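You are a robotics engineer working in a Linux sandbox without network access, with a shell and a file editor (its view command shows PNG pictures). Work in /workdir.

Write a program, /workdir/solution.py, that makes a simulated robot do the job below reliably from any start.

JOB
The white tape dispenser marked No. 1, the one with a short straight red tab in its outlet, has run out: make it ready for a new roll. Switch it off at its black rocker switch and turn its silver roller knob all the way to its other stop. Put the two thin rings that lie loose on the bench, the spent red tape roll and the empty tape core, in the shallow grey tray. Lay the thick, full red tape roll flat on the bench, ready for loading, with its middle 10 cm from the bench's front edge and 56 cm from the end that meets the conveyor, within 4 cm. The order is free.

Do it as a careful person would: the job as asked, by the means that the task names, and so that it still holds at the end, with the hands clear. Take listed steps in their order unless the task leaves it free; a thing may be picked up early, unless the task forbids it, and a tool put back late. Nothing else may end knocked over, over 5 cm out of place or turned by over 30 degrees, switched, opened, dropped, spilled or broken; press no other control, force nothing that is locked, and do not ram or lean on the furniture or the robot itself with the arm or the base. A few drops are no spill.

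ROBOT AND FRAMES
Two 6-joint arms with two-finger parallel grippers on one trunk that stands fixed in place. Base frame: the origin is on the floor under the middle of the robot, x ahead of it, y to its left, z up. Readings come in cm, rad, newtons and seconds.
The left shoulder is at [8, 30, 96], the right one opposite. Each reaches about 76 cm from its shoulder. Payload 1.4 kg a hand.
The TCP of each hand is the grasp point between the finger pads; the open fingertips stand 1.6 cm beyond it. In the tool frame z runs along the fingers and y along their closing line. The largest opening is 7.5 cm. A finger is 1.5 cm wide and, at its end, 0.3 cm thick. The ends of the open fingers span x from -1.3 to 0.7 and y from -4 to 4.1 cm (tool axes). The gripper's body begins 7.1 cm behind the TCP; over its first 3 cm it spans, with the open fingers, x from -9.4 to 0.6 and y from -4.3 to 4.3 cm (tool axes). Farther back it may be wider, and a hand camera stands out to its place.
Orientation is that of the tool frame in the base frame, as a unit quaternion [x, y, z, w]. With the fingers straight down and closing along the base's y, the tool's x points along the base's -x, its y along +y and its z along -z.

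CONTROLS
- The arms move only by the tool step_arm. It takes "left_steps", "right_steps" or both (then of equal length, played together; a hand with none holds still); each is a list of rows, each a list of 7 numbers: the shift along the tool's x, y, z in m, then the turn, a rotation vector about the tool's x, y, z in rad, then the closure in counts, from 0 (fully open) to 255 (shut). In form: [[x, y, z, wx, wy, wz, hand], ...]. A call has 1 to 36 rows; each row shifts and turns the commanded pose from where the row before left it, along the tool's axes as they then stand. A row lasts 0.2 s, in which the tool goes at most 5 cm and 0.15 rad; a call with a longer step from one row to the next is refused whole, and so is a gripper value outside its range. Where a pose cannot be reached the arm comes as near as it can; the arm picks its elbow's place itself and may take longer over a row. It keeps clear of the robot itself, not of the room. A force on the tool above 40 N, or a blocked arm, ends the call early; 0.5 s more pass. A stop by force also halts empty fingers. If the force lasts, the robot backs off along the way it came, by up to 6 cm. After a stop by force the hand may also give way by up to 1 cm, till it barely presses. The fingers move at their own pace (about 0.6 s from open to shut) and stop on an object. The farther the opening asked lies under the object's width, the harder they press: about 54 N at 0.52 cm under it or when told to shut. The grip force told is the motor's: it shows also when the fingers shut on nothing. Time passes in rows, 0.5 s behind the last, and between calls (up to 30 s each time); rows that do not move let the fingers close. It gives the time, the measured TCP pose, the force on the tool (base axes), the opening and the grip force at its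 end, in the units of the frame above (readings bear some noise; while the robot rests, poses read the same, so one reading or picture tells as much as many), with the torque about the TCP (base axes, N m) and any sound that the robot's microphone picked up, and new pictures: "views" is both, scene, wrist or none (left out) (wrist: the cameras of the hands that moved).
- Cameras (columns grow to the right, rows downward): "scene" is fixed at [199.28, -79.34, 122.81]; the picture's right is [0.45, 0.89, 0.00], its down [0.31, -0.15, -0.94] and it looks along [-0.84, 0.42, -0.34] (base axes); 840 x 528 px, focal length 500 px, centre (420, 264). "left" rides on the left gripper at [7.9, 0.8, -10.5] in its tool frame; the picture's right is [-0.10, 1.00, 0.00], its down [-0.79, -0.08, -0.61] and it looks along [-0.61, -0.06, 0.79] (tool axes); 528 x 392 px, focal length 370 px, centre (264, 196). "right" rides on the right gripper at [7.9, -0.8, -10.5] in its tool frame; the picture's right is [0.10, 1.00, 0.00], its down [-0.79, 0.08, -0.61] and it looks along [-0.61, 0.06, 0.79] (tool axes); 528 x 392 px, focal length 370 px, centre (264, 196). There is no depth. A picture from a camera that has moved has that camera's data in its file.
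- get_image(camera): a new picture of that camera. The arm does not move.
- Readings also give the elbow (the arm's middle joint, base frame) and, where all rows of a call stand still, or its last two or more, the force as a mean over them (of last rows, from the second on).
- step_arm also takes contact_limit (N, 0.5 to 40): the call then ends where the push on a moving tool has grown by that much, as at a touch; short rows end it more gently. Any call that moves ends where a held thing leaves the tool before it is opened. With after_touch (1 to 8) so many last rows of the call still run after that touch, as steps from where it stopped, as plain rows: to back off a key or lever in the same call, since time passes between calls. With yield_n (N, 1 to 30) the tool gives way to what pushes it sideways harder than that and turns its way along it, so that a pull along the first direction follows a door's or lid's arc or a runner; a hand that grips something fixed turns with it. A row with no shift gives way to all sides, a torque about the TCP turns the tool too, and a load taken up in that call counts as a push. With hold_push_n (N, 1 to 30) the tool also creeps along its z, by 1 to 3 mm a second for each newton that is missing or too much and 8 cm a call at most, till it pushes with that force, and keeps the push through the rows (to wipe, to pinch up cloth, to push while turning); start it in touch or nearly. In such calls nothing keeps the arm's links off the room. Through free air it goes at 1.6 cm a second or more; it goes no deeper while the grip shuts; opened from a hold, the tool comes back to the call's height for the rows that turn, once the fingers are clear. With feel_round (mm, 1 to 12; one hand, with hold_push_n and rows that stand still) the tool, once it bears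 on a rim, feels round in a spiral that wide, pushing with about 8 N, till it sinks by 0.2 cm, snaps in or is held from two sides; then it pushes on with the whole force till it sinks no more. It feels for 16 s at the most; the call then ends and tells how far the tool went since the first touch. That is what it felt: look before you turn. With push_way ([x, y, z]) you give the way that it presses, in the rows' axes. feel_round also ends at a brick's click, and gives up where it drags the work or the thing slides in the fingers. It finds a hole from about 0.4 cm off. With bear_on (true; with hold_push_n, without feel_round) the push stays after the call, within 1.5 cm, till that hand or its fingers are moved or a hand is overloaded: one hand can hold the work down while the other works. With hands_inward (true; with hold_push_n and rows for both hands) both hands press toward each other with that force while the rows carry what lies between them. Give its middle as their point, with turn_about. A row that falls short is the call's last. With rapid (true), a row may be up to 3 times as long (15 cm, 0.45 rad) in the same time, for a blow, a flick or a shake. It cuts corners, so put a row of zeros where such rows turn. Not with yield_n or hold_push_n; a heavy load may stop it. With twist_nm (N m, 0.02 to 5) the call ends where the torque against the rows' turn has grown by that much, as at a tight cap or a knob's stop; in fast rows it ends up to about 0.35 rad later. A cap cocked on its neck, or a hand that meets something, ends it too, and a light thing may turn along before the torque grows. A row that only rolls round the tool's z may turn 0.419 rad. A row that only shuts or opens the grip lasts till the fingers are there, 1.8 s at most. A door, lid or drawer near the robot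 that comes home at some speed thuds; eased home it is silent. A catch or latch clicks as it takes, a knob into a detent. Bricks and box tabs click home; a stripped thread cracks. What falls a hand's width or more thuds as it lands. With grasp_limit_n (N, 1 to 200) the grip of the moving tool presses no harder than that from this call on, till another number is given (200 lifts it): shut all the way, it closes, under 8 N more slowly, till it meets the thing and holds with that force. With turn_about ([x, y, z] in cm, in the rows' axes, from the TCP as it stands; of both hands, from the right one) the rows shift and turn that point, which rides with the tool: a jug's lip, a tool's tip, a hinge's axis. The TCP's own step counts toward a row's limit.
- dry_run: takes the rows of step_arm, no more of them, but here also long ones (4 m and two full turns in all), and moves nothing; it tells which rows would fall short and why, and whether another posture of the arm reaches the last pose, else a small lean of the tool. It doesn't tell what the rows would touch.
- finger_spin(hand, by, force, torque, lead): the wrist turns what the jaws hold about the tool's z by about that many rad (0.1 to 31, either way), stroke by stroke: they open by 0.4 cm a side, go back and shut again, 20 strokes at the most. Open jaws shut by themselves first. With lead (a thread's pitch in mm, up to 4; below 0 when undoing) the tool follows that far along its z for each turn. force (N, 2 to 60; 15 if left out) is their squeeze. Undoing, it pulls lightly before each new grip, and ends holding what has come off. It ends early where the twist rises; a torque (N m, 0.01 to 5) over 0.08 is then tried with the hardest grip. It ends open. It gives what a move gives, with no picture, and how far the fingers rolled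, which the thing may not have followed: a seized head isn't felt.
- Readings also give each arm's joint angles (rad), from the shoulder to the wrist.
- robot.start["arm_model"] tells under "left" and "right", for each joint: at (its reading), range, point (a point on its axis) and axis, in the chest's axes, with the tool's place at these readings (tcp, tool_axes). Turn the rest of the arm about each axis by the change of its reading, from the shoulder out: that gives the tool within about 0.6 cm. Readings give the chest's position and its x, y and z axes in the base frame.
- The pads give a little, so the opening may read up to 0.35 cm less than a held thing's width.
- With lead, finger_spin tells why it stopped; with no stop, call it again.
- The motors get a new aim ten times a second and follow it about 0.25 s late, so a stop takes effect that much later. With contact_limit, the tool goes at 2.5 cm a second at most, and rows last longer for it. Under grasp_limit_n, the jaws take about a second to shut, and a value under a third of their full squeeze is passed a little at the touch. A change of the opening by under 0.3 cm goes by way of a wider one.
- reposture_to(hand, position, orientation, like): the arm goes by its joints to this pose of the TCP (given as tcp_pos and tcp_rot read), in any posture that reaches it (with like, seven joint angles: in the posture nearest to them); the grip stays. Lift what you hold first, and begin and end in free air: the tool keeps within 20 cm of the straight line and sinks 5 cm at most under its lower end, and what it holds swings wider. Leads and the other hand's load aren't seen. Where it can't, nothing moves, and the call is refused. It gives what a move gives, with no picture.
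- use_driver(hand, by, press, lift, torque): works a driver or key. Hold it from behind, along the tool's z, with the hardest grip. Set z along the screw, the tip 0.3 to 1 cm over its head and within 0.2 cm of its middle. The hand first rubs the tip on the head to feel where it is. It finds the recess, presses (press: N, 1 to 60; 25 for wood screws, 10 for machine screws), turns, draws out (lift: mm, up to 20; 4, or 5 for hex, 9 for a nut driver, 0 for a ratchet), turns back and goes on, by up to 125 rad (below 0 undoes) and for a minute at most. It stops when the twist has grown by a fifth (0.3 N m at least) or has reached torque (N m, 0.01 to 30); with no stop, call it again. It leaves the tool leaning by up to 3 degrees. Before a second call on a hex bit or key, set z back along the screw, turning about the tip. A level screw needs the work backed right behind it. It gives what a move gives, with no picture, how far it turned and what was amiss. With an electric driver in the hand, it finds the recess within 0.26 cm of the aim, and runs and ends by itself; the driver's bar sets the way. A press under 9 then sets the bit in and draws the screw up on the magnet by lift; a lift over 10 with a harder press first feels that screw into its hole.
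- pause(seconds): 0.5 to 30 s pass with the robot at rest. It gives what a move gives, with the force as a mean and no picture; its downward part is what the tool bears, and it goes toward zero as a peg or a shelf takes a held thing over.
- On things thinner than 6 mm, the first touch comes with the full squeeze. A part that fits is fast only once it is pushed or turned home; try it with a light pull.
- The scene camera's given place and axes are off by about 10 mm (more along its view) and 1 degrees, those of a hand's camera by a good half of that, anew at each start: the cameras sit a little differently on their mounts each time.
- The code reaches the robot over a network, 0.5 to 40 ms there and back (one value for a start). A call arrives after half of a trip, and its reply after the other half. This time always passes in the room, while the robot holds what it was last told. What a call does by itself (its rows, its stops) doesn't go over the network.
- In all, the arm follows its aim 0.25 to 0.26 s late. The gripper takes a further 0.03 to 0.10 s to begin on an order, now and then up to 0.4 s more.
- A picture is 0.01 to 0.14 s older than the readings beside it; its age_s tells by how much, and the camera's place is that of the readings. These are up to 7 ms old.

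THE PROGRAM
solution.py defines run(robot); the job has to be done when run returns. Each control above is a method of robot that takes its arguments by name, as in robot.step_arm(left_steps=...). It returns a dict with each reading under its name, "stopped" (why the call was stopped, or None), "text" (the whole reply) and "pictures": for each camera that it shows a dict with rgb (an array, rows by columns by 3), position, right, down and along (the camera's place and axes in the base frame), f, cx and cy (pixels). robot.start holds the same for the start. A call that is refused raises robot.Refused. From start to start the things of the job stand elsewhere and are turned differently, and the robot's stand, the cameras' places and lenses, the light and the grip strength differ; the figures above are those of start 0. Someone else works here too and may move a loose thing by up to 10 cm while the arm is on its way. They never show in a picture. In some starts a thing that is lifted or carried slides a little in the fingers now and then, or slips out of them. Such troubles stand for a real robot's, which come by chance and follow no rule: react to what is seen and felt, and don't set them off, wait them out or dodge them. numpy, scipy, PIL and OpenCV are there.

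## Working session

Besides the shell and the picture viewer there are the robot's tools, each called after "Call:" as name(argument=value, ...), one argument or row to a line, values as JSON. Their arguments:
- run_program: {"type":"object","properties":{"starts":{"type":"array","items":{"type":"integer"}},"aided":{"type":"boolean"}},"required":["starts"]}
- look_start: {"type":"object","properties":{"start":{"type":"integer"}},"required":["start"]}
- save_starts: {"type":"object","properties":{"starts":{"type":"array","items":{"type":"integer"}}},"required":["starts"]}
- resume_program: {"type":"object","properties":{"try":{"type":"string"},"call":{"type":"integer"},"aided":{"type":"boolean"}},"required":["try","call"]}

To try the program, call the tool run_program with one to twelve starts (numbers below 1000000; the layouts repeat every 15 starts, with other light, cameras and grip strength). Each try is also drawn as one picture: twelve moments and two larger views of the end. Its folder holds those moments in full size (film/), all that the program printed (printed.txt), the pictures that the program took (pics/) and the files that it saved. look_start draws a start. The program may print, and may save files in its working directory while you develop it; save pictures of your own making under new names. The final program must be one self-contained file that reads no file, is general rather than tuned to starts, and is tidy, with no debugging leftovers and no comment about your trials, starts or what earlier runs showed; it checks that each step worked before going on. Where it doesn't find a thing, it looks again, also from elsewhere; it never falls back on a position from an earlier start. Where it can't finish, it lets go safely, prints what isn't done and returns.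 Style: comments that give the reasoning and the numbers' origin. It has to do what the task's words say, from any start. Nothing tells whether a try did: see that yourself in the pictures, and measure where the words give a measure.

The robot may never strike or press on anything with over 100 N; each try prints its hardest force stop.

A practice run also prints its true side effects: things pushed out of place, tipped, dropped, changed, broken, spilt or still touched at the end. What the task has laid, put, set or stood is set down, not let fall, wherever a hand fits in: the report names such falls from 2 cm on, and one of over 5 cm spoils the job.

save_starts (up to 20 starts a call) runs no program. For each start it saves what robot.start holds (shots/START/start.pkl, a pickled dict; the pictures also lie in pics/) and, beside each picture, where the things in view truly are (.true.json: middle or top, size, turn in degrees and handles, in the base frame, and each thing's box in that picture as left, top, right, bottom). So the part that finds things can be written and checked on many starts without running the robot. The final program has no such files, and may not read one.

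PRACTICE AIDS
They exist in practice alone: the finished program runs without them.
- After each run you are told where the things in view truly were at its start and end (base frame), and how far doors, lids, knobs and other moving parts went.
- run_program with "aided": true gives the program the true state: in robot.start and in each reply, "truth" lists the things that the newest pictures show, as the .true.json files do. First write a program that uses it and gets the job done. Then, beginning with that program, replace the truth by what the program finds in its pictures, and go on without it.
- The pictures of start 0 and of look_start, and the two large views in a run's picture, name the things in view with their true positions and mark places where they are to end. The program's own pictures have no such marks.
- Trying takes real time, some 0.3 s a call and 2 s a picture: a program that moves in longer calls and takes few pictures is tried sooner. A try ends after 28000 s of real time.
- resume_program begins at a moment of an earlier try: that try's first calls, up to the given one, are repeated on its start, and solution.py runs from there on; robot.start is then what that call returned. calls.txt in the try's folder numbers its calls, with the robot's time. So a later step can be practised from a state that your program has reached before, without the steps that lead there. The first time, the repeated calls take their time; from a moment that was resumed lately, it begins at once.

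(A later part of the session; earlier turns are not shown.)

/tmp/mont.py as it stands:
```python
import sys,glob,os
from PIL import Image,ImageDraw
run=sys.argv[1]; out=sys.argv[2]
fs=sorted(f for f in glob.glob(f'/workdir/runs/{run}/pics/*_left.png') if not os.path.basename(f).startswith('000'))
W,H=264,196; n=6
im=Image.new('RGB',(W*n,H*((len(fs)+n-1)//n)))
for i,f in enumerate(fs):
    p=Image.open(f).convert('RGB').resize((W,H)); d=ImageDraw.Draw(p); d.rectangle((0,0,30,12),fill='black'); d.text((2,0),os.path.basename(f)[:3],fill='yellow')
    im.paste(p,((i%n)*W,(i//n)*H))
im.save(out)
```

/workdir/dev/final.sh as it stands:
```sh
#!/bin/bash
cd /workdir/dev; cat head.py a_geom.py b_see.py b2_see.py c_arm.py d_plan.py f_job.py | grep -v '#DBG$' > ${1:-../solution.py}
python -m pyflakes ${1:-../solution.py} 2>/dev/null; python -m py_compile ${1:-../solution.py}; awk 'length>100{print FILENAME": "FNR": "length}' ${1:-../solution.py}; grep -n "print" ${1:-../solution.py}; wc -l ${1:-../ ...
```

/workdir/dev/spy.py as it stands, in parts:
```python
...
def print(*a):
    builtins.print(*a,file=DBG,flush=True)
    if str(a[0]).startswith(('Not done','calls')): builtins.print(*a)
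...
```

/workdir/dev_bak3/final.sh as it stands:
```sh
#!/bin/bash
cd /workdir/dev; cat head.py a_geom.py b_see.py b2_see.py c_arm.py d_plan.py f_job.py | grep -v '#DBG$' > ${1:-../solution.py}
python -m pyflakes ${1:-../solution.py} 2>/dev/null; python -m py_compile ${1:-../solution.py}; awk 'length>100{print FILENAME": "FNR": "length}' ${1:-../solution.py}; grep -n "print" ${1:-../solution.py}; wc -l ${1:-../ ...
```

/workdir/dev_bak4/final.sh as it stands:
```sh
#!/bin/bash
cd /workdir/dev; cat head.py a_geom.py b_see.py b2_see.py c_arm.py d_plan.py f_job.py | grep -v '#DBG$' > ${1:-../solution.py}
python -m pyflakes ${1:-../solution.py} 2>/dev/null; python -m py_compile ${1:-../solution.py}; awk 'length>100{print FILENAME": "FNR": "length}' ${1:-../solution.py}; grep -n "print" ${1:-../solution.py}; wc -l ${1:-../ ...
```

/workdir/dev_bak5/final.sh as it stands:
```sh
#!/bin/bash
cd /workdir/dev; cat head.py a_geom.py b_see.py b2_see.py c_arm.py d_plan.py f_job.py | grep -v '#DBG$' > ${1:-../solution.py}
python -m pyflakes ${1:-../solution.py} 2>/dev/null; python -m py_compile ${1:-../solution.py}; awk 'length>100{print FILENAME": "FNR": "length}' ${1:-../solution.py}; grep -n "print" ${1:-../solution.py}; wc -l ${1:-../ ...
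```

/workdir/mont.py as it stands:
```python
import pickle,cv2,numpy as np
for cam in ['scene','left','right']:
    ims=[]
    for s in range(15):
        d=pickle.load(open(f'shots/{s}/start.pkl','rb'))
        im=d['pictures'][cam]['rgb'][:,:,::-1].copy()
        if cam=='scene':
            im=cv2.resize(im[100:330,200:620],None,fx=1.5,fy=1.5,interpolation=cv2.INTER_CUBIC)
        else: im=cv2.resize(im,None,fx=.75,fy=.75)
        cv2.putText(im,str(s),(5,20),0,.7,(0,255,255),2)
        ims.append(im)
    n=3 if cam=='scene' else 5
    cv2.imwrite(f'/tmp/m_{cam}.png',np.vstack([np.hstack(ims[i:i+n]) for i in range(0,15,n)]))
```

Call:
run_program(
  starts=[200,201,203,208,210,213],
)

```text
start 200: the program ran to its end; ended at 293 s after 186 calls; force stops 0; side effects: none; picture: runs/029_start200/film.png
truly, at the start (base frame, cm): first dispenser roller knob middle [50.8, -20.3, 94.6], turned to 70.0 degrees (shut -70.0, open 70.0); spent tape roll middle [53.0, -3.4, 79.0], turned 73.0 degrees; waste tray middle [65.0, 14.0, 80.5], turned -90.0 degrees; empty tape core middle [65.0, -4.0, 79.0], turned -90.0 degrees; tape roll middle [55.6, 33.9, 79.0], turned 88.0 degrees; bench dispenser corner top [103.0, -7.0, 78.0], turned -90.0 degrees; tape tab middle [46.1, -20.9, 85.9], its own corners [[43.0, -20.3, 85.6], [43.3, -22.3, 85.6], [49.2, -21.5, 86.0], [48.9, -19.5, 86.0]], 100% lying open; short tape strip middle [47.5, -34.9, 78.8], its own corners [[55.5, -32.9, 74.6], [55.7, -34.9, 74.6], [51.0, -35.5, 86.0], [50.8, -33.5, 86.0]], 56% lying open; second dispenser roller knob middle [52.6, -34.3, 94.6], turned to 70.0 degrees (shut -70.0, open 70.0); first tape dispenser middle [58.3, -20.9, 85.7], turned -82.0 degrees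; second tape dispenser middle [60.1, -34.9, 85.7], turned -82.0 degrees; first dispenser mode switch middle [64.8, -24.3, 93.9], turned to -7.0 degrees (shut -7.0, open 7.0); cable clip box middle [76.5, 35.4, 86.4], turned -89.0 degrees; second dispenser mode switch middle [66.6, -38.3, 93.9], turned to -7.0 degrees (shut -7.0, open 7.0); first dispenser reel hub middle [66.5, -18.8, 91.0], turned to 0.0 degrees (shut 0.0, open 360.0); cloudy plastic tub middle [76.5, 35.5, 83.5], turned -90.0 degrees
truly, at the end (base frame, cm): first dispenser power switch middle [51.2, -26.0, 93.9], turned to -7.0 degrees (shut -7.0, open 7.0); first dispenser roller knob middle [50.8, -20.3, 94.6], turned to -70.0 degrees (shut -70.0, open 70.0); spent tape roll middle [59.5, 14.6, 79.4], turned 101.0 degrees; waste tray middle [65.1, 14.0, 80.5], turned -90.0 degrees; empty tape core middle [70.1, 14.8, 79.4], turned -49.0 degrees; tape roll middle [58.5, -3.1, 79.0], turned 95.0 degrees; bench dispenser corner top [103.0, -7.0, 78.0], turned -90.0 degrees; second dispenser roller knob middle [52.6, -34.3, 94.6], turned to 70.0 degrees (shut -70.0, open 70.0); tape tab middle [46.1, -20.9, 85.9], its own corners [[43.0, -20.3, 85.6], [43.3, -22.3, 85.6], [49.2, -21.5, 86.0], [48.9, -19.5, 86.0]], 100% lying open; first dispenser feed key middle [53.7, -25.7, 93.6], slid to -0.0 (shut 0.0, open 0.2); first dispenser tab length key middle [55.6, -25.5, 93.6], slid to -0.0 (shut 0.0, open 0.2); second dispenser feed key middle [55.5, -39.7, 93.6], slid to -0.0 (shut 0.0, open 0.2); first dispenser short length key middle [57.5, -25.2, 93.6], slid to -0.0 (shut 0.0, open 0.2); short tape strip middle [47.5, -34.9, 78.8], its own corners [[55.5, -32.9, 74.6], [55.7, -34.9, 74.6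], [51.0, -35.5, 86.0], [50.8, -33.5, 86.0]], 56% lying open; second dispenser tab length key middle [57.4, -39.5, 93.6], slid to -0.0 (shut 0.0, open 0.2); first dispenser long length key middle [59.4, -25.0, 93.6], slid to -0.0 (shut 0.0, open 0.2)
truly, parts that move: first dispenser roller knob turns from -70 (shut) to 70 (open) degrees: 70 at the start, -70 to 70 on the way, -70 at the end; second dispenser roller knob turns from -70 (shut) to 70 (open) degrees: 70 at the start, 70 to 70 on the way, 70 at the end; first dispenser mode switch turns from -7 (shut) to 7 (open) degrees: -7 at the start, -7 to -7 on the way, -7 at the end; second dispenser mode switch turns from -7 (shut) to 7 (open) degrees: -7 at the start, -7 to -7 on the way, -7 at the end; first dispenser reel hub turns from 0 (shut) to 360 (open) degrees: 0 at the start, 0 to 0 on the way, 0 at the end; second dispenser reel hub turns from 0 (shut) to 360 (open) degrees: 0.1 at the start, 0.1 to 0.1 on the way, 0.1 at the end; first dispenser power switch turns from -7 (shut) to 7 (open) degrees: 7 at the start, -7 to 7 on the way, -7 at the end; first dispenser feed key slides from 0 (shut) to 2 (open) mm: -0 at the start, -0 to -0 on the way, -0 at the end
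calls 187 time 293.1 real 314 cpu 55

start 201: the program ran to its end; ended at 301 s after 188 calls; force stops 0; side effects: none; picture: runs/029_start201/film.png
truly, at the start (base frame, cm): first dispenser roller knob middle [50.8, -20.3, 94.6], turned to 70.0 degrees (shut -70.0, open 70.0); spent tape roll middle [54.5, -4.0, 79.0], turned -90.0 degrees; waste tray middle [65.0, 14.0, 80.5], turned -90.0 degrees; empty tape core middle [65.0, -4.0, 79.0], turned -90.0 degrees; tape roll middle [54.6, 33.6, 79.0], turned 173.0 degrees; bench dispenser corner top [103.0, -7.0, 78.0], turned -90.0 degrees; short tape strip middle [47.5, -34.9, 78.8], its own corners [[55.5, -32.9, 74.6], [55.7, -34.9, 74.6], [51.0, -35.5, 86.0], [50.8, -33.5, 86.0]], 56% lying open; second dispenser roller knob middle [52.6, -34.3, 94.6], turned to 70.0 degrees (shut -70.0, open 70.0); first tape dispenser middle [58.3, -20.9, 85.7], turned -82.0 degrees; tape scrap middle [50.1, -49.6, 78.0], its own corners [[48.4, -49.1, 78.0], [48.9, -51.0, 78.0], [51.9, -50.1, 78.0], [51.3, -48.2, 78.0]], 100% lying open; second tape dispenser middle [60.1, -34.9, 85.7], turned -82.0 degrees; tape scrap middle [50.2, -52.1, 77.8], its own corners [[48.8, -51.7, 77.0], [48.8, -53.7, 77.3], [52.4, -52.4, 78.0], [51.7, -50.5, 78.0]], 100% lying open; first dispenser mode switch middle [64.8, -24.3, 93.9], turned to -7.0 degrees (shut -7.0, open 7.0); cable clip box middle [76.5, 35.4, 86.4], turned -89.0 degrees; second dispenser mode switch middle [66.6, -38.3, 93.9], turned to -7.0 degrees (shut -7.0, open 7.0); cloudy plastic tub middle [76.5, 35.5, 83.5], turned -90.0 degrees
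truly, at the end (base frame, cm): first dispenser power switch middle [51.2, -26.0, 93.9], turned to -7.0 degrees (shut -7.0, open 7.0); first dispenser roller knob middle [50.8, -20.2, 94.6], turned to -70.0 degrees (shut -70.0, open 70.0); spent tape roll middle [60.8, 13.9, 79.4], turned -46.0 degrees; waste tray middle [65.3, 14.0, 80.5], turned -90.0 degrees; empty tape core middle [70.9, 13.9, 79.4], turned -54.0 degrees; tape roll middle [58.6, -2.9, 79.0], turned 160.0 degrees; bench dispenser corner top [103.0, -7.0, 78.0], turned -90.0 degrees; second dispenser roller knob middle [52.6, -34.3, 94.6], turned to 70.0 degrees (shut -70.0, open 70.0); tape tab middle [46.1, -20.8, 85.9], its own corners [[43.0, -20.3, 85.6], [43.3, -22.2, 85.6], [49.2, -21.4, 86.0], [48.9, -19.5, 86.0]], 100% lying open; first dispenser feed key middle [53.7, -25.7, 93.6], slid to -0.0 (shut 0.0, open 0.2); first dispenser tab length key middle [55.6, -25.5, 93.6], slid to -0.0 (shut 0.0, open 0.2); second dispenser feed key middle [55.5, -39.7, 93.6], slid to -0.0 (shut 0.0, open 0.2); first dispenser short length key middle [57.5, -25.2, 93.6], slid to -0.0 (shut 0.0, open 0.2); short tape strip middle [47.5, -34.9, 78.8], its own corners [[55.5, -32.9, 74.6], [55.7, -34.9, 74.6], [51.0, -35.5, 86.0], [50.8, -33.5, 86.0]], 56% lying open; second dispenser tab length key middle [57.4, -39.5, 93.6], slid to -0.0 (shut 0.0, open 0.2); first dispenser long length key middle [59.3, -25.0, 93.6], slid to -0.0 (shut 0.0, open 0.2)
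truly, parts that move: first dispenser roller knob turns from -70 (shut) to 70 (open) degrees: 70 at the start, -70 to 70 on the way, -70 at the end; second dispenser roller knob turns from -70 (shut) to 70 (open) degrees: 70 at the start, 70 to 70 on the way, 70 at the end; first dispenser mode switch turns from -7 (shut) to 7 (open) degrees: -7 at the start, -7 to -7 on the way, -7 at the end; second dispenser mode switch turns from -7 (shut) to 7 (open) degrees: -7 at the start, -7 to -7 on the way, -7 at the end; first dispenser power switch turns from -7 (shut) to 7 (open) degrees: 7 at the start, -7 to 7 on the way, -7 at the end; first dispenser feed key slides from 0 (shut) to 2 (open) mm: -0 at the start, -0 to -0 on the way, -0 at the end; second dispenser power switch turns from -7 (shut) to 7 (open) degrees: 7 at the start, 7 to 7 on the way, 7 at the end; first dispenser tab length key slides from 0 (shut) to 2 (open) mm: -0 at the start, -0 to -0 on the way, -0 at the end
calls 189 time 300.9 real 325 cpu 59

start 203: the program ran to its end; ended at 301 s after 194 calls; force stops 0; side effects: none; picture: runs/029_start203/film.png
truly, at the start (base frame, cm): first dispenser power switch middle [56.2, -21.1, 93.9], turned to 7.0 degrees (shut -7.0, open 7.0); first dispenser roller knob middle [55.8, -15.3, 94.6], turned to 70.0 degrees (shut -70.0, open 70.0); spent tape roll middle [58.7, 1.7, 79.0], turned -77.0 degrees; waste tray middle [72.9, 18.6, 80.5], turned 92.0 degrees; empty tape core middle [70.0, 1.0, 79.0], turned -90.0 degrees; tape roll middle [63.0, 37.0, 79.0], turned -90.0 degrees; short tape strip middle [52.5, -29.9, 78.8], its own corners [[60.5, -27.9, 74.6], [60.7, -29.9, 74.6], [56.0, -30.5, 86.0], [55.8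, -28.5, 86.0]], 56% lying open; second dispenser roller knob middle [57.6, -29.3, 94.6], turned to 70.0 degrees (shut -70.0, open 70.0); second dispenser power switch middle [58.0, -35.1, 93.9], turned to 7.0 degrees (shut -7.0, open 7.0); first dispenser feed key middle [58.7, -20.7, 93.6], slid to -0.0 (shut 0.0, open 0.2); tape scrap middle [55.1, -44.6, 78.0], its own corners [[53.4, -44.1, 78.0], [53.9, -46.0, 78.0], [56.9, -45.1, 78.0], [56.3, -43.2, 78.0]], 100% lying open; tape scrap middle [55.2, -47.1, 77.8], its own corners [[53.8, -46.7, 77.0], [53.8, -48.7, 77.3], [57.4, -47.4, 78.0], [56.7, -45.5, 78.0]], 100% lying open; second tape dispenser middle [65.1, -29.9, 85.7], turned -82.0 degrees; first tape dispenser middle [63.3, -15.9, 85.7], turned -82.0 degrees; first dispenser mode switch middle [69.8, -19.3, 93.9], turned to -7.0 degrees (shut -7.0, open 7.0); second dispenser mode switch middle [71.6, -33.3, 93.9], turned to -7.0 degrees (shut -7.0, open 7.0)
truly, at the end (base frame, cm): first dispenser power switch middle [56.2, -21.0, 93.9], turned to -7.0 degrees (shut -7.0, open 7.0); first dispenser roller knob middle [55.8, -15.3, 94.6], turned to -69.9 degrees (shut -70.0, open 70.0); spent tape roll middle [65.7, 13.5, 79.4], turned -108.0 degrees; waste tray middle [73.4, 18.6, 80.5], turned 92.0 degrees; empty tape core middle [68.6, 22.3, 79.4], turned -39.0 degrees; tape roll middle [63.7, 0.9, 79.0], turned -95.0 degrees; bench dispenser corner top [108.0, -2.0, 78.0], turned -90.0 degrees; second dispenser roller knob middle [57.6, -29.3, 94.6], turned to 70.0 degrees (shut -70.0, open 70.0); second dispenser power switch middle [58.0, -35.1, 93.9], turned to 7.0 degrees (shut -7.0, open 7.0); tape tab middle [51.1, -15.9, 85.9], its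 own corners [[48.0, -15.3, 85.6], [48.3, -17.3, 85.6], [54.2, -16.5, 86.0], [53.9, -14.5, 86.0]], 100% lying open; first dispenser feed key middle [58.7, -20.7, 93.6], slid to -0.0 (shut 0.0, open 0.2); second dispenser feed key middle [60.5, -34.7, 93.6], slid to -0.0 (shut 0.0, open 0.2); short tape strip middle [52.5, -29.9, 78.8], its own corners [[60.5, -27.9, 74.6], [60.7, -29.9, 74.6], [56.0, -30.5, 86.0], [55.8, -28.5, 86.0]], 56% lying open; first dispenser tab length key middle [60.6, -20.5, 93.6], slid to -0.0 (shut 0.0, open 0.2); second dispenser tab length key middle [62.4, -34.5, 93.6], slid to -0.0 (shut 0.0, open 0.2); first dispenser short length key middle [62.5, -20.2, 93.6], slid to -0.0 (shut 0.0, open 0.2)
truly, parts that move: first dispenser power switch turns from -7 (shut) to 7 (open) degrees: 7 at the start, -7 to 7 on the way, -7 at the end; first dispenser roller knob turns from -70 (shut) to 70 (open) degrees: 70 at the start, -70 to 70 on the way, -69.9 at the end; second dispenser roller knob turns from -70 (shut) to 70 (open) degrees: 70 at the start, 70 to 70 on the way, 70 at the end; second dispenser power switch turns from -7 (shut) to 7 (open) degrees: 7 at the start, 7 to 7 on the way, 7 at the end; first dispenser feed key slides from 0 (shut) to 2 (open) mm: -0 at the start, -0 to -0 on the way, -0 at the end; first dispenser mode switch turns from -7 (shut) to 7 (open) degrees: -7 at the start, -7 to -7 on the way, -7 at the end; second dispenser mode switch turns from -7 (shut) to 7 (open) degrees: -7 at the start, -7 to -7 on the way, -7 at the end; second dispenser feed key slides from 0 (shut) to 2 (open) mm: -0 at the start, -0 to -0 on the way, -0 at the end
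calls 195 time 301.4 real 299 cpu 51

start 208: the program ran to its end; ended at 294 s after 185 calls; force stops 0; side effects: none; picture: runs/029_start208/film.png
truly, at the start (base frame, cm): first dispenser roller knob middle [50.8, -15.3, 94.6], turned to 70.0 degrees (shut -70.0, open 70.0); spent tape roll middle [53.3, -0.5, 79.0], turned -68.0 degrees; waste tray middle [65.0, 19.0, 80.5], turned -90.0 degrees; empty tape core middle [65.0, 1.0, 79.0], turned -90.0 degrees; tape roll middle [58.5, 39.3, 79.0], turned 4.0 degrees; bench dispenser corner top [103.0, -2.0, 78.0], turned -90.0 degrees; short tape strip middle [47.5, -29.9, 78.8], its own corners [[55.5, -27.9, 74.6], [55.7, -29.9, 74.6], [51.0, -30.5, 86.0], [50.8, -28.5, 86.0]], 56% lying open; second dispenser roller knob middle [52.6, -29.3, 94.6], turned to 70.0 degrees (shut -70.0, open 70.0); tape scrap middle [50.5, -39.9, 78.0], its own corners [[48.3, -38.5, 78.1], [47.9, -40.2, 78.1], [52.7, -41.3, 78.0], [53.1, -39.5, 78.0]], 100% lying open; second tape dispenser middle [60.1, -29.9, 85.7], turned -82.0 degrees; first tape dispenser middle [58.3, -15.9, 85.7], turned -82.0 degrees; tape scrap middle [57.5, -49.2, 78.0], its own corners [[55.7, -48.9, 78.2], [56.3, -50.6, 78.2], [59.4, -49.4, 78.0], [58.7, -47.7, 78.0]], 100% lying open; first dispenser mode switch middle [64.8, -19.3, 93.9], turned to -7.0 degrees (shut -7.0, open 7.0); tape scrap middle [60.7, -47.3, 78.1], its own corners [[57.3, -45.3, 78.0], [56.7, -47.4, 78.0], [64.1, -49.3, 78.0], [64.6, -47.2, 78.0]], 100% lying open; second dispenser mode switch middle [66.6, -33.3, 93.9], turned to -7.0 degrees (shut -7.0, open 7.0); second dispenser reel hub middle [68.3, -27.8, 91.0], turned to 0.1 degrees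 (shut 0.0, open 360.0)
truly, at the end (base frame, cm): first dispenser power switch middle [51.2, -21.1, 93.9], turned to -7.0 degrees (shut -7.0, open 7.0); first dispenser roller knob middle [50.8, -15.3, 94.6], turned to -70.0 degrees (shut -70.0, open 70.0); spent tape roll middle [63.8, 22.5, 79.4], turned -69.0 degrees; waste tray middle [64.7, 18.7, 80.5], turned -90.0 degrees; empty tape core middle [69.1, 14.5, 79.4], turned -60.0 degrees; tape roll middle [58.6, 0.8, 79.0], turned -15.0 degrees; bench dispenser corner top [103.0, -2.0, 78.0], turned -90.0 degrees; second dispenser roller knob middle [52.6, -29.3, 94.6], turned to 70.0 degrees (shut -70.0, open 70.0); second dispenser power switch middle [53.0, -35.1, 93.9], turned to 7.0 degrees (shut -7.0, open 7.0); tape tab middle [46.1, -15.9, 85.9], its own corners [[43.0, -15.3, 85.6], [43.3, -17.3, 85.6], [49.2, -16.5, 86.0], [48.9, -14.5, 86.0]], 100% lying open; first dispenser feed key middle [53.7, -20.7, 93.6], slid to -0.0 (shut 0.0, open 0.2); second dispenser feed key middle [55.5, -34.7, 93.6], slid to -0.0 (shut 0.0, open 0.2); first dispenser tab length key middle [55.6, -20.5, 93.6], slid to -0.0 (shut 0.0, open 0.2); short tape strip middle [47.5, -29.9, 78.8], its own corners [[55.5, -27.9, 74.6], [55.7, -29.9, 74.6], [51.0, -30.5, 86.0], [50.8, -28.5, 86.0]], 56% lying open; second dispenser tab length key middle [57.4, -34.5, 93.6], slid to -0.0 (shut 0.0, open 0.2); first dispenser short length key middle [57.5, -20.2, 93.6], slid to -0.0 (shut 0.0, open 0.2)
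truly, parts that move: first dispenser roller knob turns from -70 (shut) to 70 (open) degrees: 70 at the start, -70 to 70 on the way, -70 at the end; second dispenser roller knob turns from -70 (shut) to 70 (open) degrees: 70 at the start, 70 to 70 on the way, 70 at the end; first dispenser mode switch turns from -7 (shut) to 7 (open) degrees: -7 at the start, -7 to -7 on the way, -7 at the end; second dispenser mode switch turns from -7 (shut) to 7 (open) degrees: -7 at the start, -7 to -7 on the way, -7 at the end; second dispenser reel hub turns from 0 (shut) to 360 (open) degrees: 0.1 at the start, 0.1 to 0.1 on the way, 0.1 at the end; second dispenser power switch turns from -7 (shut) to 7 (open) degrees: 7 at the start, 7 to 7 on the way, 7 at the end; first dispenser feed key slides from 0 (shut) to 2 (open) mm: -0 at the start, -0 to -0 on the way, -0 at the end; second dispenser feed key slides from 0 (shut) to 2 (open) mm: -0 at the start, -0 to -0 on the way, -0 at the end
calls 186 time 294.4 real 317 cpu 58

start 210: the program ran to its end; ended at 296 s after 185 calls; force stops 0; side effects: none; picture: runs/029_start210/film.png
truly, at the start (base frame, cm): first dispenser roller knob middle [50.8, -25.3, 94.6], turned to 70.0 degrees (shut -70.0, open 70.0); spent tape roll middle [54.4, -8.3, 79.0], turned -82.0 degrees; waste tray middle [65.0, 9.0, 80.5], turned -90.0 degrees; empty tape core middle [65.0, -9.0, 79.0], turned -90.0 degrees; tape roll middle [57.3, 29.6, 79.0], turned 97.0 degrees; bench dispenser corner top [103.0, -12.0, 78.0], turned -90.0 degrees; tape tab middle [46.1, -25.9, 85.9], its own corners [[43.0, -25.3, 85.6], [43.3, -27.3, 85.6], [49.2, -26.5, 86.0], [48.9, -24.5, 86.0]], 100% lying open; second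 dispenser roller knob middle [52.6, -39.3, 94.6], turned to 70.0 degrees (shut -70.0, open 70.0); first tape dispenser middle [58.3, -25.9, 85.7], turned -82.0 degrees; tape scrap middle [50.5, -49.9, 78.0], its own corners [[48.3, -48.5, 78.1], [47.9, -50.2, 78.1], [52.7, -51.3, 78.0], [53.1, -49.5, 78.0]], 100% lying open; second tape dispenser middle [60.1, -39.9, 85.7], turned -82.0 degrees; first dispenser mode switch middle [64.8, -29.3, 93.9], turned to -7.0 degrees (shut -7.0, open 7.0); first dispenser reel hub middle [66.5, -23.8, 91.0], turned to 0.0 degrees (shut 0.0, open 360.0); cable clip box middle [76.5, 30.4, 86.4], turned -89.0 degrees; cable clip box middle [76.5, 30.6, 83.2], turned -91.0 degrees; cloudy plastic tub middle [76.5, 30.5, 83.5], turned -90.0 degrees
truly, at the end (base frame, cm): first dispenser power switch middle [51.2, -31.1, 93.9], turned to -7.0 degrees (shut -7.0, open 7.0); first dispenser roller knob middle [50.8, -25.3, 94.6], turned to -70.0 degrees (shut -70.0, open 70.0); spent tape roll middle [63.1, 13.0, 79.4], turned -83.0 degrees; waste tray middle [64.8, 9.0, 80.5], turned -89.0 degrees; empty tape core middle [72.9, 12.1, 79.4], turned -65.0 degrees; tape roll middle [58.6, -8.2, 79.0], turned 71.0 degrees; bench dispenser corner top [103.0, -12.0, 78.0], turned -90.0 degrees; tape tab middle [46.1, -25.9, 85.9], its own corners [[43.0, -25.3, 85.6], [43.3, -27.3, 85.6], [49.2, -26.5, 86.0], [48.9, -24.5, 86.0]], 100% lying open; first dispenser feed key middle [53.7, -30.7, 93.6], slid to -0.0 (shut 0.0, open 0.2); second dispenser roller knob middle [52.6, -39.3, 94.6], turned to 70.0 degrees (shut -70.0, open 70.0); first dispenser tab length key middle [55.6, -30.5, 93.6], slid to -0.0 (shut 0.0, open 0.2);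 first dispenser short length key middle [57.5, -30.2, 93.6], slid to -0.0 (shut 0.0, open 0.2); short tape strip middle [47.5, -39.9, 78.8], its own corners [[55.5, -37.9, 74.6], [55.7, -39.9, 74.6], [51.0, -40.5, 86.0], [50.8, -38.5, 86.0]], 56% lying open; first dispenser long length key middle [59.4, -30.0, 93.6], slid to -0.0 (shut 0.0, open 0.2); first tape dispenser middle [58.3, -25.9, 85.7], turned -82.0 degrees; first dispenser mode switch middle [64.8, -29.2, 93.9], turned to -7.0 degrees (shut -7.0, open 7.0)
truly, parts that move: first dispenser roller knob turns from -70 (shut) to 70 (open) degrees: 70 at the start, -70 to 70 on the way, -70 at the end; second dispenser roller knob turns from -70 (shut) to 70 (open) degrees: 70 at the start, 70 to 70 on the way, 70 at the end; first dispenser mode switch turns from -7 (shut) to 7 (open) degrees: -7 at the start, -7 to -7 on the way, -7 at the end; first dispenser reel hub turns from 0 (shut) to 360 (open) degrees: 0 at the start, 0 to 0 on the way, 0 at the end; first dispenser power switch turns from -7 (shut) to 7 (open) degrees: 7 at the start, -7 to 7 on the way, -7 at the end; first dispenser feed key slides from 0 (shut) to 2 (open) mm: -0 at the start, -0 to -0 on the way, -0 at the end; first dispenser tab length key slides from 0 (shut) to 2 (open) mm: -0 at the start, -0 to -0 on the way, -0 at the end; first dispenser short length key slides from 0 (shut) to 2 (open) mm: -0 at the start, -0 to -0 on the way, -0 at the end
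calls 186 time 296.1 real 298 cpu 54

start 213: the program ran to its end; ended at 330 s after 208 calls; force stops 0; side effects: none; picture: runs/029_start213/film.png
truly, at the start (base frame, cm): first dispenser roller knob middle [45.8, -25.3, 94.6], turned to 70.0 degrees (shut -70.0, open 70.0); spent tape roll middle [48.7, -9.7, 79.0], turned 32.0 degrees; waste tray middle [60.0, 9.0, 80.5], turned -90.0 degrees; empty tape core middle [60.0, -9.0, 79.0], turned -90.0 degrees; tape roll middle [54.2, 29.5, 79.0], turned -89.0 degrees; bench dispenser corner top [98.0, -12.0, 78.0], turned -90.0 degrees; tape tab middle [41.1, -25.9, 85.9], its own corners [[38.0, -25.3, 85.6], [38.3, -27.3, 85.6], [44.2, -26.5, 86.0], [43.9, -24.5, 86.0]], 100% lying open; short tape strip middle [42.5, -39.9, 78.8], its own corners [[50.5, -37.9, 74.6], [50.7, -39.9, 74.6], [46.0, -40.5, 86.0], [45.8, -38.5, 86.0]], 56% lying open; second dispenser roller knob middle [47.6, -39.3, 94.6], turned to 70.0 degrees (shut -70.0, open 70.0); first tape dispenser middle [53.3, -25.9, 85.7], turned -82.0 degrees; tape scrap middle [45.5, -49.9, 78.0], its own corners [[43.3, -48.5, 78.1], [42.9, -50.2, 78.1], [47.7, -51.3, 78.0], [48.1, -49.5, 78.0]], 100% lying open; second tape dispenser middle [55.1, -39.9, 85.7], turned -82.0 degrees; first dispenser mode switch middle [59.8, -29.3, 93.9], turned to -7.0 degrees (shut -7.0, open 7.0); first dispenser reel hub middle [61.5, -23.8, 91.0], turned to 0.0 degrees (shut 0.0, open 360.0); cable clip box middle [71.5, 30.4, 86.4], turned -89.0 degrees; cable clip box middle [71.5, 30.6, 83.2], turned -91.0 degrees
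truly, at the end (base frame, cm): first dispenser power switch middle [46.2, -31.0, 93.9], turned to -7.0 degrees (shut -7.0, open 7.0); first dispenser roller knob middle [45.8, -25.3, 94.6], turned to -70.0 degrees (shut -70.0, open 70.0); spent tape roll middle [56.0, 9.0, 79.4], turned 53.0 degrees; waste tray middle [60.2, 8.9, 80.5], turned -90.0 degrees; empty tape core middle [67.4, 13.0, 79.4], turned -75.0 degrees; tape roll middle [53.7, -9.2, 79.0], turned -127.0 degrees; bench dispenser corner top [98.0, -12.0, 78.0], turned -90.0 degrees; tape tab middle [41.1, -25.9, 85.9], its own corners [[38.0, -25.3, 85.6], [38.3, -27.3, 85.6], [44.2, -26.5, 86.0], [43.9, -24.5, 86.0]], 100% lying open; first dispenser feed key middle [48.7, -30.7, 93.6], slid to -0.0 (shut 0.0, open 0.2); second dispenser roller knob middle [47.6, -39.3, 94.6], turned to 70.0 degrees (shut -70.0, open 70.0); first dispenser tab length key middle [50.6, -30.5, 93.6], slid to -0.0 (shut 0.0, open 0.2); first dispenser short length key middle [52.5, -30.2, 93.6], slid to -0.0 (shut 0.0, open 0.2); second dispenser power switch middle [48.0, -45.1, 93.9], turned to 7.0 degrees (shut -7.0, open 7.0); first dispenser long length key middle [54.3, -30.0, 93.6], slid to -0.0 (shut 0.0, open 0.2); short tape strip middle [42.5, -39.9, 78.8], its own corners [[50.5, -37.9, 74.6], [50.7, -39.9, 74.6], [46.0, -40.5, 86.0], [45.8, -38.5, 86.0]], 56% lying open; first tape dispenser middle [53.3, -25.9, 85.7], turned -82.0 degrees
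truly, parts that move: first dispenser roller knob turns from -70 (shut) to 70 (open) degrees: 70 at the start, -70 to 70 on the way, -70 at the end; second dispenser roller knob turns from -70 (shut) to 70 (open) degrees: 70 at the start, 70 to 70 on the way, 70 at the end; first dispenser mode switch turns from -7 (shut) to 7 (open) degrees: -7 at the start, -7 to -7 on the way, -7 at the end; first dispenser reel hub turns from 0 (shut) to 360 (open) degrees: 0 at the start, 0 to 0 on the way, 0 at the end; first dispenser power switch turns from -7 (shut) to 7 (open) degrees: 7 at the start, -7 to 7 on the way, -7 at the end; first dispenser feed key slides from 0 (shut) to 2 (open) mm: -0 at the start, -0 to -0 on the way, -0 at the end; first dispenser tab length key slides from 0 (shut) to 2 (open) mm: -0 at the start, -0 to -0 on the way, -0 at the end; second dispenser power switch turns from -7 (shut) to 7 (open) degrees: 7 at the start, 7 to 7 on the way, 7 at the end
calls 209 time 329.9 real 340 cpu 66
```

```bash
cd /workdir && (cd dev && ./final.sh) && md5sum solution.py final_3a00.py; for s in 200 201 203 208 210 213; do echo "=== $s"; grep -n -E "TROUBLE|stop:|down|shut" runs/029_start$s/dbg.txt | cut -c1-200; done; echo; grep -n -B12 -A3 TROUBLE runs/029_start213/dbg.txt | cut -c1-220
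```

```text
1752:            print(f"Not done: {name} ({trouble}).")
1752 ../solution.py
3a0023a70d99488b4b8875a581970e1e  solution.py
3a0023a70d99488b4b8875a581970e1e  final_3a00.py
=== 200
49:   down [-0.03 -0.13 -0.3 ] [0.3 0.  6.4]
50:   shut [ 0.19 -0.26 -0.3 ] [-0.5  0.3  4.2] 0.37 58.6
59:   down [ 0.2  -0.21  0.13] [-8.2  4.7  4.6]
60:   shut [ 0.49 -0.47 -0.34] [-0.6  1.3  4.5] 0.31 58.8
70:   down [ 0.21  0.05 -0.22] [-2.5 -0.1  7.2]
71:   shut [ 0.29 -0.11 -0.2 ] [-1.5  0.5  5.7] 2.57 58.7
=== 201
49:   down [ 0.04 -0.07 -0.44] [-3.4  2.4  7. ]
50:   shut [ 0.41 -0.07 -0.43] [0.5 0.  4.1] 0.35 60.2
59:   down [ 0.13 -0.15 -0.05] [ 4.4 -2.4  6. ]
60:   shut [ 0.3  -0.25 -0.25] [-3.9  2.1  3.4] 0.29 60.1
70:   down [ 0.17  0.01 -0.5 ] [-0.5  0.9  5.8]
71:   shut [ 0.55  0.16 -0.54] [0.3 0.5 4.9] 2.49 59.6
=== 203
55:   down [ 0.16 -0.11 -0.41] [ 4.3 -3.6  4.3]
56:   shut [ 0.31 -0.23 -0.41] [-1.9  0.1  2.7] 0.38 54.4
65:   down [ 0.13 -0.12  0.02] [ 5.2 -1.   6.4]
66:   shut [ 0.48 -0.29 -0.31] [-1.9  0.9  3.1] 0.32 54.4
76:   down [ 0.15  0.05 -0.18] [-11.9  -2.2   6.2]
77:   shut [ 0.32  0.02 -0.14] [-2.6  0.6  5.3] 2.5 54.5
=== 208
49:   down [ 0.12  0.02 -0.16] [-2.2  2.   4.4]
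50:   shut [ 0.33 -0.1  -0.18] [-2.9  1.6  4.4] 0.38 55.7
59:   down [ 0.38 -0.17  0.08] [ 4.3 -0.3  5.7]
60:   shut [ 0.42 -0.24 -0.17] [ 1.7 -0.6  3.6] 0.31 56.1
70:   down [ 0.22  0.02 -0.12] [-5.1 -1.1  6.6]
71:   shut [ 0.62  0.14 -0.14] [-2.   0.3  5.6] 2.47 56.0
=== 210
49:   down [ 0.15 -0.14 -0.22] [-5.   5.6  3.8]
50:   shut [ 0.31 -0.5  -0.3 ] [-0.1  0.9  3.3] 0.32 54.0
59:   down [ 0.21 -0.24  0.09] [-5.7  5.2  4.5]
60:   shut [ 0.45 -0.43 -0.31] [-4.3  2.9  2.3] 0.27 54.3
70:   down [ 0.09 -0.01 -0.25] [-5.4  0.1  9.1]
71:   shut [ 0.53  0.04 -0.29] [-0.2  0.7  6.6] 2.54 53.9
=== 213
48:   down [ 0.13 -0.13 -0.48] [ 2.6 -2.6  5.4]
49:   shut [ 0.18 -0.16 -0.48] [-3.4  2.8  3.4] 0.34 57.1
58:   down [ 0.16 -0.16 -0.09] [-11.9   8.7   3.3]
59:   shut [ 0.32 -0.21 -0.41] [-4.1  2.4  3. ] 0.3 57.3
69:   down [ 1.14 -0.15 -0.01] [-6.6 -0.3  5.9]
70:   shut [ 0.38 -0.69 -0.34] [-4.3  0.5  5.3] 0.0 43.2
71:TROUBLE the ring is not in the fingers #162 
78:   down [ 0.23  0.01 -0.34] [-2.8 -1.   8.5]
79:   shut [ 0.45  0.15 -0.33] [-2.4 -1.3  5.3] 2.56 56.8

59-   shut [ 0.32 -0.21 -0.41] [-4.1  2.4  3. ] 0.3 57.3
60-   place [67.29 13.68 78.08] 2.6 [f-1 p30 a200 s14]
61-   tray cells 0 244
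62-   low [ 0.61 -0.14  0.25] [-3.7  1.7  3.2] 0.28 #137 
63-   survey 3 flat [60.22  9.63 77.78]1.00/0.89 [55.99  9.93 78.38]1.00/1.00 [68.21 13.47 77.46]1.00/0.89 [54.68 29.92 78.3 ]0.91/1.00 0.01 #150 
64-== lay_roll
65-   pinch left 0.2 0.3 [f-1 p40 a240 s0]
66-   ring [53.71 29.63 78.07] [] 0.92 0.79 tip [45.46 29.34 88.06] [f-1 p40 a240 s0] #153 
67-   pinch left 0.2 0.4 [f-1 p40 a230 s0]
68-   ring [53.77 29.73 77.95] [] 0.83 0.91 tip [46.55 28.55 84.32] [f-1 p40 a230 s0] #155 
69-   down [ 1.14 -0.15 -0.01] [-6.6 -0.3  5.9]
70-   shut [ 0.38 -0.69 -0.34] [-4.3  0.5  5.3] 0.0 43.2
71:TROUBLE the ring is not in the fingers #162 
72-== lay_roll
73-   survey 3 flat [60.22  9.54 77.84]1.00/0.88 [55.7  10.11 78.54]1.00/1.00 [67.76 13.46 77.7 ]1.00/0.93 [51.66 35.36 78.39]0.93/1.00 0.01 #172 
74-   pinch left 0.2 0.4 [f-1 p40 a280 s0]
```

```bash
cd /workdir && python - <<'E'
import re
def seg(run,a,b):
    L=[l.split() for l in open(f'runs/{run}/calls.txt')]
    T=[0]+[float(l[1]) for l in L]
    print(run,' '.join(f'{i}:{T[i]-T[i-1]:.1f}' for i in range(a,min(b,len(T)))))
import glob
for run in ['027_start201','029_start201','027_start208','029_start208','028_start210','029_start210','027_start200']:
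    n=len(open(f'runs/{run}/calls.txt').readlines())
    seg(run,148,n+1); print()
for run in ['027_start203','029_start203','028_start213','029_start213']:
    seg(run,80,125); print()
E
```

```text
027_start201 148:1.2 149:3.3 150:0.8 151:1.8 152:0.7 153:1.7 154:0.7 155:5.0 156:4.9 157:0.7 158:2.4 159:0.7 160:1.7 161:0.8 162:1.7 163:1.5 164:1.0 165:0.7 166:0.9 167:0.8 168:0.9 169:1.3 170:1.2 171:0.7 172:2.4 173:0.7 174:1.8 175:0.7 176:1.7 177:0.7 178:4.5 179:6.9 180:0.7 181:2.1 182:0.7 183:1.7 184:1.7 185:1.5 186:1.0 187:0.7 188:0.9 189:0.8 190:1.5 191:1.2 192:1.0 193:4.7 194:1.0 195:1.9 196:1.5 197:1.4 198:1.2 199:1.2 200:0.8 201:1.2 202:1.8 203:0.9 204:0.9 205:3.6 206:0.8 207:1.9 208:0.7 209:1.6 210:0.7 211:7.5

029_start201 148:3.4 149:0.7 150:1.8 151:0.8 152:1.6 153:0.7 154:4.7 155:5.1 156:0.8 157:2.9 158:0.7 159:2.2 160:0.8 161:1.5 162:1.7 163:1.0 164:0.7 165:0.9 166:0.8 167:1.5 168:1.1 169:0.9 170:3.2 171:0.9 172:2.0 173:1.7 174:1.1 175:1.3 176:0.7 177:1.2 178:1.3 179:1.7 180:0.9 181:1.0 182:3.6 183:0.7 184:1.8 185:0.7 186:1.6 187:0.8 188:6.7

027_start208 148:1.6 149:0.7 150:5.0 151:5.3 152:0.7 153:2.1 154:0.7 155:1.6 156:0.7 157:1.6 158:1.7 159:0.9 160:0.7 161:0.9 162:0.7 163:1.4 164:1.3 165:1.6 166:0.7 167:2.5 168:0.7 169:1.8 170:0.7 171:1.6 172:0.7 173:4.9 174:2.3 175:3.9 176:0.7 177:2.9 178:0.7 179:1.7 180:1.7 181:1.7 182:1.0 183:0.7 184:1.1 185:0.7 186:1.5 187:1.1 188:0.9 189:1.3 190:1.1 191:0.8 192:2.3 193:0.7 194:1.8 195:0.7 196:1.6 197:0.7 198:4.8 199:7.6 200:0.7 201:2.9 202:0.8 203:1.6 204:1.5 205:1.5 206:1.0 207:0.7 208:0.9 209:0.7 210:1.7 211:0.9 212:0.9 213:5.4 214:0.9 215:1.9 216:1.5 217:0.9 218:2.5 219:0.7 220:1.2 221:1.6 222:1.7 223:0.9 224:1.5 225:3.3 226:0.8 227:1.7 228:0.8 229:1.5 230:0.8 231:6.8

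029_start208 148:0.7 149:1.6 150:0.7 151:6.0 152:5.4 153:0.7 154:2.4 155:0.7 156:2.0 157:0.7 158:1.5 159:1.5 160:0.9 161:0.8 162:0.9 163:0.7 164:1.5 165:1.1 166:0.9 167:3.3 168:1.0 169:1.7 170:1.5 171:1.3 172:1.6 173:1.3 174:1.2 175:1.2 176:1.5 177:0.9 178:1.8 179:3.5 180:0.7 181:1.8 182:0.7 183:1.6 184:0.7 185:6.8

028_start210 148:1.6 149:0.7 150:4.9 151:4.3 152:0.7 153:2.1 154:0.7 155:1.7 156:1.5 157:1.6 158:0.9 159:0.7 160:0.9 161:0.7 162:1.6 163:0.8 164:1.2 165:1.3 166:1.2 167:0.7 168:2.4 169:0.7 170:1.8 171:0.7 172:1.6 173:0.7 174:5.1 175:7.5 176:0.7 177:2.2 178:0.8 179:1.8 180:1.5 181:1.7 182:0.9 183:0.8 184:0.9 185:0.7 186:1.5 187:1.1 188:0.9 189:5.5 190:0.9 191:2.0 192:1.5 193:1.3 194:1.6 195:1.3 196:0.7 197:1.2 198:1.8 199:0.9 200:1.3 201:4.0 202:0.7 203:1.8 204:0.7 205:1.6 206:0.7 207:7.3

029_start210 148:1.6 149:0.7 150:5.0 151:4.3 152:0.7 153:2.0 154:0.7 155:1.7 156:0.7 157:0.8 158:1.5 159:1.6 160:0.7 161:0.7 162:0.9 163:0.7 164:1.6 165:1.1 166:0.9 167:3.1 168:1.2 169:1.7 170:1.5 171:1.1 172:1.7 173:1.2 174:1.2 175:1.6 176:1.8 177:1.2 178:1.3 179:4.0 180:0.7 181:1.8 182:0.7 183:1.6 184:0.7 185:6.5

027_start200 148:1.6 149:0.7 150:4.8 151:5.2 152:0.7 153:2.1 154:0.7 155:1.7 156:0.7 157:1.6 158:1.7 159:0.9 160:0.7 161:0.9 162:0.8 163:1.5 164:1.1 165:0.9 166:3.7 167:1.1 168:1.9 169:1.3 170:1.4 171:1.2 172:0.7 173:0.7 174:1.2 175:1.5 176:0.9 177:1.0 178:3.7 179:0.7 180:1.8 181:0.7 182:1.6 183:0.7 184:6.3

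027_start203 80:0.7 81:1.7 82:0.7 83:16.5 84:5.5 85:0.8 86:3.7 87:0.7 88:1.7 89:0.7 90:1.8 91:1.3 92:0.9 93:0.7 94:1.0 95:0.7 96:0.9 97:1.6 98:1.3 99:0.7 100:4.0 101:0.7 102:1.8 103:0.7 104:1.6 105:0.7 106:8.7 107:5.1 108:0.7 109:3.8 110:0.7 111:1.7 112:0.9 113:1.8 114:1.5 115:0.9 116:0.8 117:0.9 118:0.7 119:1.7 120:1.0 121:1.7 122:0.9 123:2.5 124:0.7

029_start203 80:0.8 81:2.5 82:0.7 83:1.6 84:0.9 85:0.7 86:1.9 87:0.7 88:1.7 89:0.7 90:18.9 91:5.9 92:0.8 93:3.6 94:0.7 95:1.6 96:1.8 97:1.3 98:0.9 99:0.7 100:1.0 101:0.7 102:1.7 103:0.9 104:1.8 105:0.8 106:3.5 107:0.7 108:0.8 109:1.9 110:2.2 111:1.1 112:1.2 113:1.3 114:0.7 115:0.7 116:1.7 117:1.0 118:1.3 119:1.7 120:2.6 121:0.7 122:1.8 123:0.7 124:1.6

028_start213 80:0.7 81:5.9 82:0.7 83:2.0 84:1.0 85:1.8 86:1.8 87:0.9 88:1.6 89:0.9 90:0.7 91:3.8 92:0.7 93:1.8 94:0.8 95:1.6 96:0.7 97:10.2 98:8.2 99:0.8 100:5.7 101:0.7 102:1.7 103:1.7 104:1.6 105:0.7 106:0.7 107:0.9 108:0.8 109:1.7 110:0.9 111:2.6 112:2.6 113:0.7 114:1.0 115:0.7 116:1.7 117:1.6 118:1.3 119:0.9 120:1.3 121:0.7 122:0.7 123:1.5 124:1.0

029_start213 80:6.4 81:0.7 82:7.0 83:0.7 84:1.7 85:1.8 86:1.5 87:0.9 88:0.7 89:1.0 90:0.7 91:1.7 92:1.0 93:2.4 94:0.8 95:0.7 96:2.1 97:0.8 98:0.8 99:1.8 100:2.1 101:1.3 102:1.3 103:1.2 104:1.2 105:0.8 106:1.5 107:0.9 108:1.2 109:2.9 110:0.8 111:1.8 112:0.7 113:1.7 114:0.7 115:5.8 116:3.5 117:0.8 118:1.9 119:0.7 120:1.7 121:0.7 122:0.8 123:1.5 124:2.0
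```

```bash
cd /workdir && cat dev/t41.py; cd dev && python t41.py 029_start213 150 168 left 2>&1 | cut -c1-200; echo; python t41.py 029_start213 174 188 left 2>&1 | cut -c1-200; cd ..; python /tmp/mont.py 029_start213 /tmp/m_029_213.png
```

```text
import sys
from hh import *
L=load(sys.argv[1]); a,b=int(sys.argv[2]),int(sys.argv[3]); side=sys.argv[4]
np.set_printoptions(precision=2,suppress=True,linewidth=200)
for i in range(a,b):
    d=L[i]; kw=d['kw']; st=kw.get(side+'_steps')
    R=Rotation.from_quat(d[side+'_tcp_rot']).as_matrix(); p=np.array(d[side+'_tcp_pos'])
    tot=np.sum(np.array(st)[:,:3],0)*100 if st else None
    print(i,d['time_s'],len(st) if st else '',{k:v for k,v in kw.items() if 'steps' not in k},'p',p,'tip',p+R@TIP,'F',np.array(d[side+'_force']),'w',d[side+'_width'],'q',np.array(d[side+'_joint angles']),'el',np.array(d[side+'_elbow']),(d['stopped'] or '')[:60])
150 235.1 1 {'views': 'wrist'} p [ 41.17   2.07 102.1 ] tip [ 41.14   1.98 100.54] F [-4.8  3.9 -3.5] w 7.47 q [0.65 0.68 0.   0.74 1.42 1.52 0.02] el [ 20.65  18.71 116.45] 
151 239.5 1 {} p [ 41.18   2.05 102.11] tip [ 41.15   1.96 100.55] F [-4.8  4.  -3.6] w 5.19 q [0.65 0.68 0.   0.74 1.42 1.52 0.02] el [ 20.65  18.71 116.45] 
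152 244.2 14 {} p [44.94 29.61 89.5 ] tip [45.4  29.25 88.05] F [ 0.5 -0.9  2.3] w 5.19 q [-0.11  0.18  0.    2.06  0.35  1.16 -0.47] el [ 12.84  30.49 121.84] 
153 244.9 1 {'views': 'wrist'} p [44.94 29.63 89.51] tip [45.4  29.27 88.06] F [ 1.6 -1.6  0.7] w 5.19 q [-0.12  0.18  0.    2.06  0.35  1.16 -0.47] el [ 12.84  30.49 121.84] 
154 247.6 3 {} p [46.08 28.95 85.77] tip [46.49 28.47 84.34] F [-2.  -0.5  1.1] w 5.19 q [-0.13  0.33  0.    2.03  0.3   1.04 -0.63] el [ 16.53  31.12 120.79] 
155 248.4 1 {'views': 'wrist'} p [46.08 28.96 85.76] tip [46.49 28.48 84.33] F [-3.9 -1.4  1.4] w 5.19 q [-0.13  0.33  0.    2.03  0.3   1.04 -0.63] el [ 16.53  31.12 120.79] 
156 250.7 5 {} p [50.24 26.41 82.91] tip [50.67 25.93 81.48] F [-3.6  1.5  2. ] w 5.19 q [-0.05  0.5   0.    1.92  0.19  1.08 -0.56] el [ 20.57  30.64 119.2 ] 
157 252.4 6 {'contact_limit': 25} p [50.59 26.36 80.7 ] tip [51.02 25.89 79.27] F [-3.4  1.2  3.1] w 5.19 q [-0.05  0.56  0.    1.93  0.11  1.08 -0.56] el [ 21.89  30.67 118.21] 
158 253.9 5 {'contact_limit': 25} p [51.21 26.13 79.48] tip [51.7  25.66 78.07] F [-6.6 -0.3  5.9] w 5.17 q [-0.04  0.59  0.    1.96  0.01  1.09 -0.55] el [ 22.51  30.74 117.83] 
159 254.8 1 {} p [50.98 26.09 79.21] tip [51.46 25.62 77.8 ] F [-2.5  0.5  5.7] w 3.84 q [-0.04  0.59  0.    1.96  0.01  1.09 -0.55] el [ 22.88  30.78 118.05] 
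160 255.6 1 {} p [50.99 26.09 79.21] tip [51.47 25.62 77.8 ] F [-3.1 -0.9  3.2] w 3.84 q [-0.04  0.59  0.    1.96  0.01  1.09 -0.55] el [ 22.88  30.78 118.05] 
161 256.5 1 {'grasp_limit_n': 200} p [50.45 25.59 79.15] tip [50.89 25.09 77.73] F [-3.9  0.1  5.7] w 0.0 q [-0.04  0.59  0.    1.96  0.03  1.07 -0.55] el [ 22.37  30.6  117.88] 
162 257.2 1 {} p [50.45 25.59 79.15] tip [50.89 25.09 77.73] F [-4.3  0.5  5.3] w 0.0 q [-0.04  0.59  0.    1.96  0.03  1.07 -0.55] el [ 22.37  30.6  117.88] 
163 258.1 1 {} p [50.64 25.86 79.16] tip [51.1  25.37 77.74] F [-2.4 -0.7  4.5] w 1.02 q [-0.04  0.59  0.    1.96  0.02  1.08 -0.55] el [ 22.37  30.6  117.88] 
164 259.5 4 {} p [49.78 25.94 83.1 ] tip [50.16 25.48 81.65] F [-3.2  0.8 -1.6] w 1.01 q [-0.04  0.5   0.    1.9   0.23  1.1  -0.55] el [ 20.64  30.65 119.09] 
165 260.6 1 {} p [49.86 26.03 83.2 ] tip [50.24 25.57 81.75] F [-0.4  0.8 -2. ] w 7.44 q [-0.04  0.5   0.    1.9   0.24  1.1  -0.55] el [ 20.64  30.65 119.09] 
166 261.3 1 {} p [49.86 26.03 83.2 ] tip [50.24 25.57 81.75] F [ 0.3  0.2 -1.9] w 7.44 q [-0.04  0.5   0.    1.9   0.24  1.1  -0.55] el [ 20.64  30.65 119.09] 
167 263.9 10 {} p [ 33.93  31.8  101.97] tip [ 33.83  31.7  100.41] F [-4.2  0.8 -5.4] w 7.44 q [-0.1   0.    0.    1.65  1.27  1.51  0.  ] el [  8.32  30.1  122.31] 

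174 276.4 1 {} p [ 41.15   2.1  101.99] tip [ 41.12   2.01 100.43] F [-5.   4.  -3.6] w 5.24 q [0.65 0.66 0.   0.76 1.4  1.52 0.02] el [ 20.4   18.9  116.88] 
175 279.9 15 {} p [44.38 28.71 90.12] tip [44.92 28.74 88.65] F [-0.7 -1.4  3.4] w 5.24 q [0.05 0.1  0.   2.13 0.28 1.68 0.22] el [ 10.6   29.9  122.35] 
176 280.6 1 {'views': 'wrist'} p [44.38 28.71 90.07] tip [44.92 28.74 88.6 ] F [-0.2 -0.5  1.3] w 5.24 q [0.06 0.1  0.   2.13 0.28 1.68 0.22] el [ 10.85  29.57 122.38] 
177 282.9 2 {} p [46.59 29.14 85.59] tip [47.12 29.18 84.12] F [ 0.2 -1.4  1.2] w 5.24 q [0.04 0.27 0.   2.13 0.12 1.68 0.23] el [ 14.59  29.66 121.68] 
178 283.6 1 {'views': 'wrist'} p [46.59 29.12 85.56] tip [47.12 29.16 84.09] F [-1.5 -0.7  1.1] w 5.24 q [0.04 0.27 0.   2.13 0.12 1.68 0.23] el [ 14.59  29.66 121.68] 
179 286.5 5 {} p [50.98 29.91 82.19] tip [51.51 29.95 80.72] F [-6.8 -0.1  1.7] w 5.24 q [0.02 0.48 0.   1.98 0.05 1.67 0.22] el [ 20.28  29.63 119.35] 
180 287.2 1 {} p [51.56 29.92 82.5 ] tip [52.11 29.97 81.03] F [-4.2 -0.6  0.7] w 5.24 q [0.02 0.48 0.   1.96 0.05 1.67 0.2 ] el [ 20.27  29.82 119.22] 
181 288.7 5 {'contact_limit': 25} p [51.57 29.86 80.45] tip [52.12 29.9  78.99] F [-3.3  0.8  2.4] w 5.24 q [ 0.02  0.53  0.    1.99 -0.03  1.66  0.2 ] el [ 21.33  29.52 118.76] 
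182 290.2 5 {'contact_limit': 25} p [51.52 29.89 78.92] tip [52.08 29.93 77.46] F [-2.8 -1.   8.5] w 5.23 q [ 0.02  0.57  0.    2.01 -0.09  1.67  0.21] el [ 22.34  29.67 118.  ] 
183 291.2 1 {} p [51.61 29.92 78.91] tip [52.17 29.96 77.45] F [-4.1 -0.2  5.7] w 3.84 q [ 0.02  0.57  0.    2.01 -0.09  1.67  0.2 ] el [ 22.34  29.67 118.  ] 
184 291.9 1 {} p [51.61 29.92 78.91] tip [52.17 29.96 77.45] F [-3.7 -0.1  7.2] w 3.84 q [ 0.02  0.57  0.    2.01 -0.09  1.67  0.2 ] el [ 22.34  29.67 118.  ] 
185 292.8 1 {'grasp_limit_n': 200} p [51.74 30.03 78.93] tip [52.31 30.07 77.47] F [-2.5 -0.6  6.5] w 2.56 q [ 0.01  0.57  0.    2.01 -0.1   1.67  0.2 ] el [ 22.41  29.96 118.16] 
186 293.6 1 {} p [51.74 30.03 78.93] tip [52.31 30.07 77.47] F [-2.4 -1.3  5.3] w 2.56 q [ 0.01  0.57  0.    2.01 -0.1   1.67  0.2 ] el [ 22.41  29.96 118.16] 
187 295.1 5 {} p [50.44 29.88 83.68] tip [50.91 29.91 82.19] F [ 0.5  0.3 -4.7] w 2.56 q [0.01 0.45 0.   1.93 0.17 1.65 0.21] el [ 19.62  29.65 119.66] 
```

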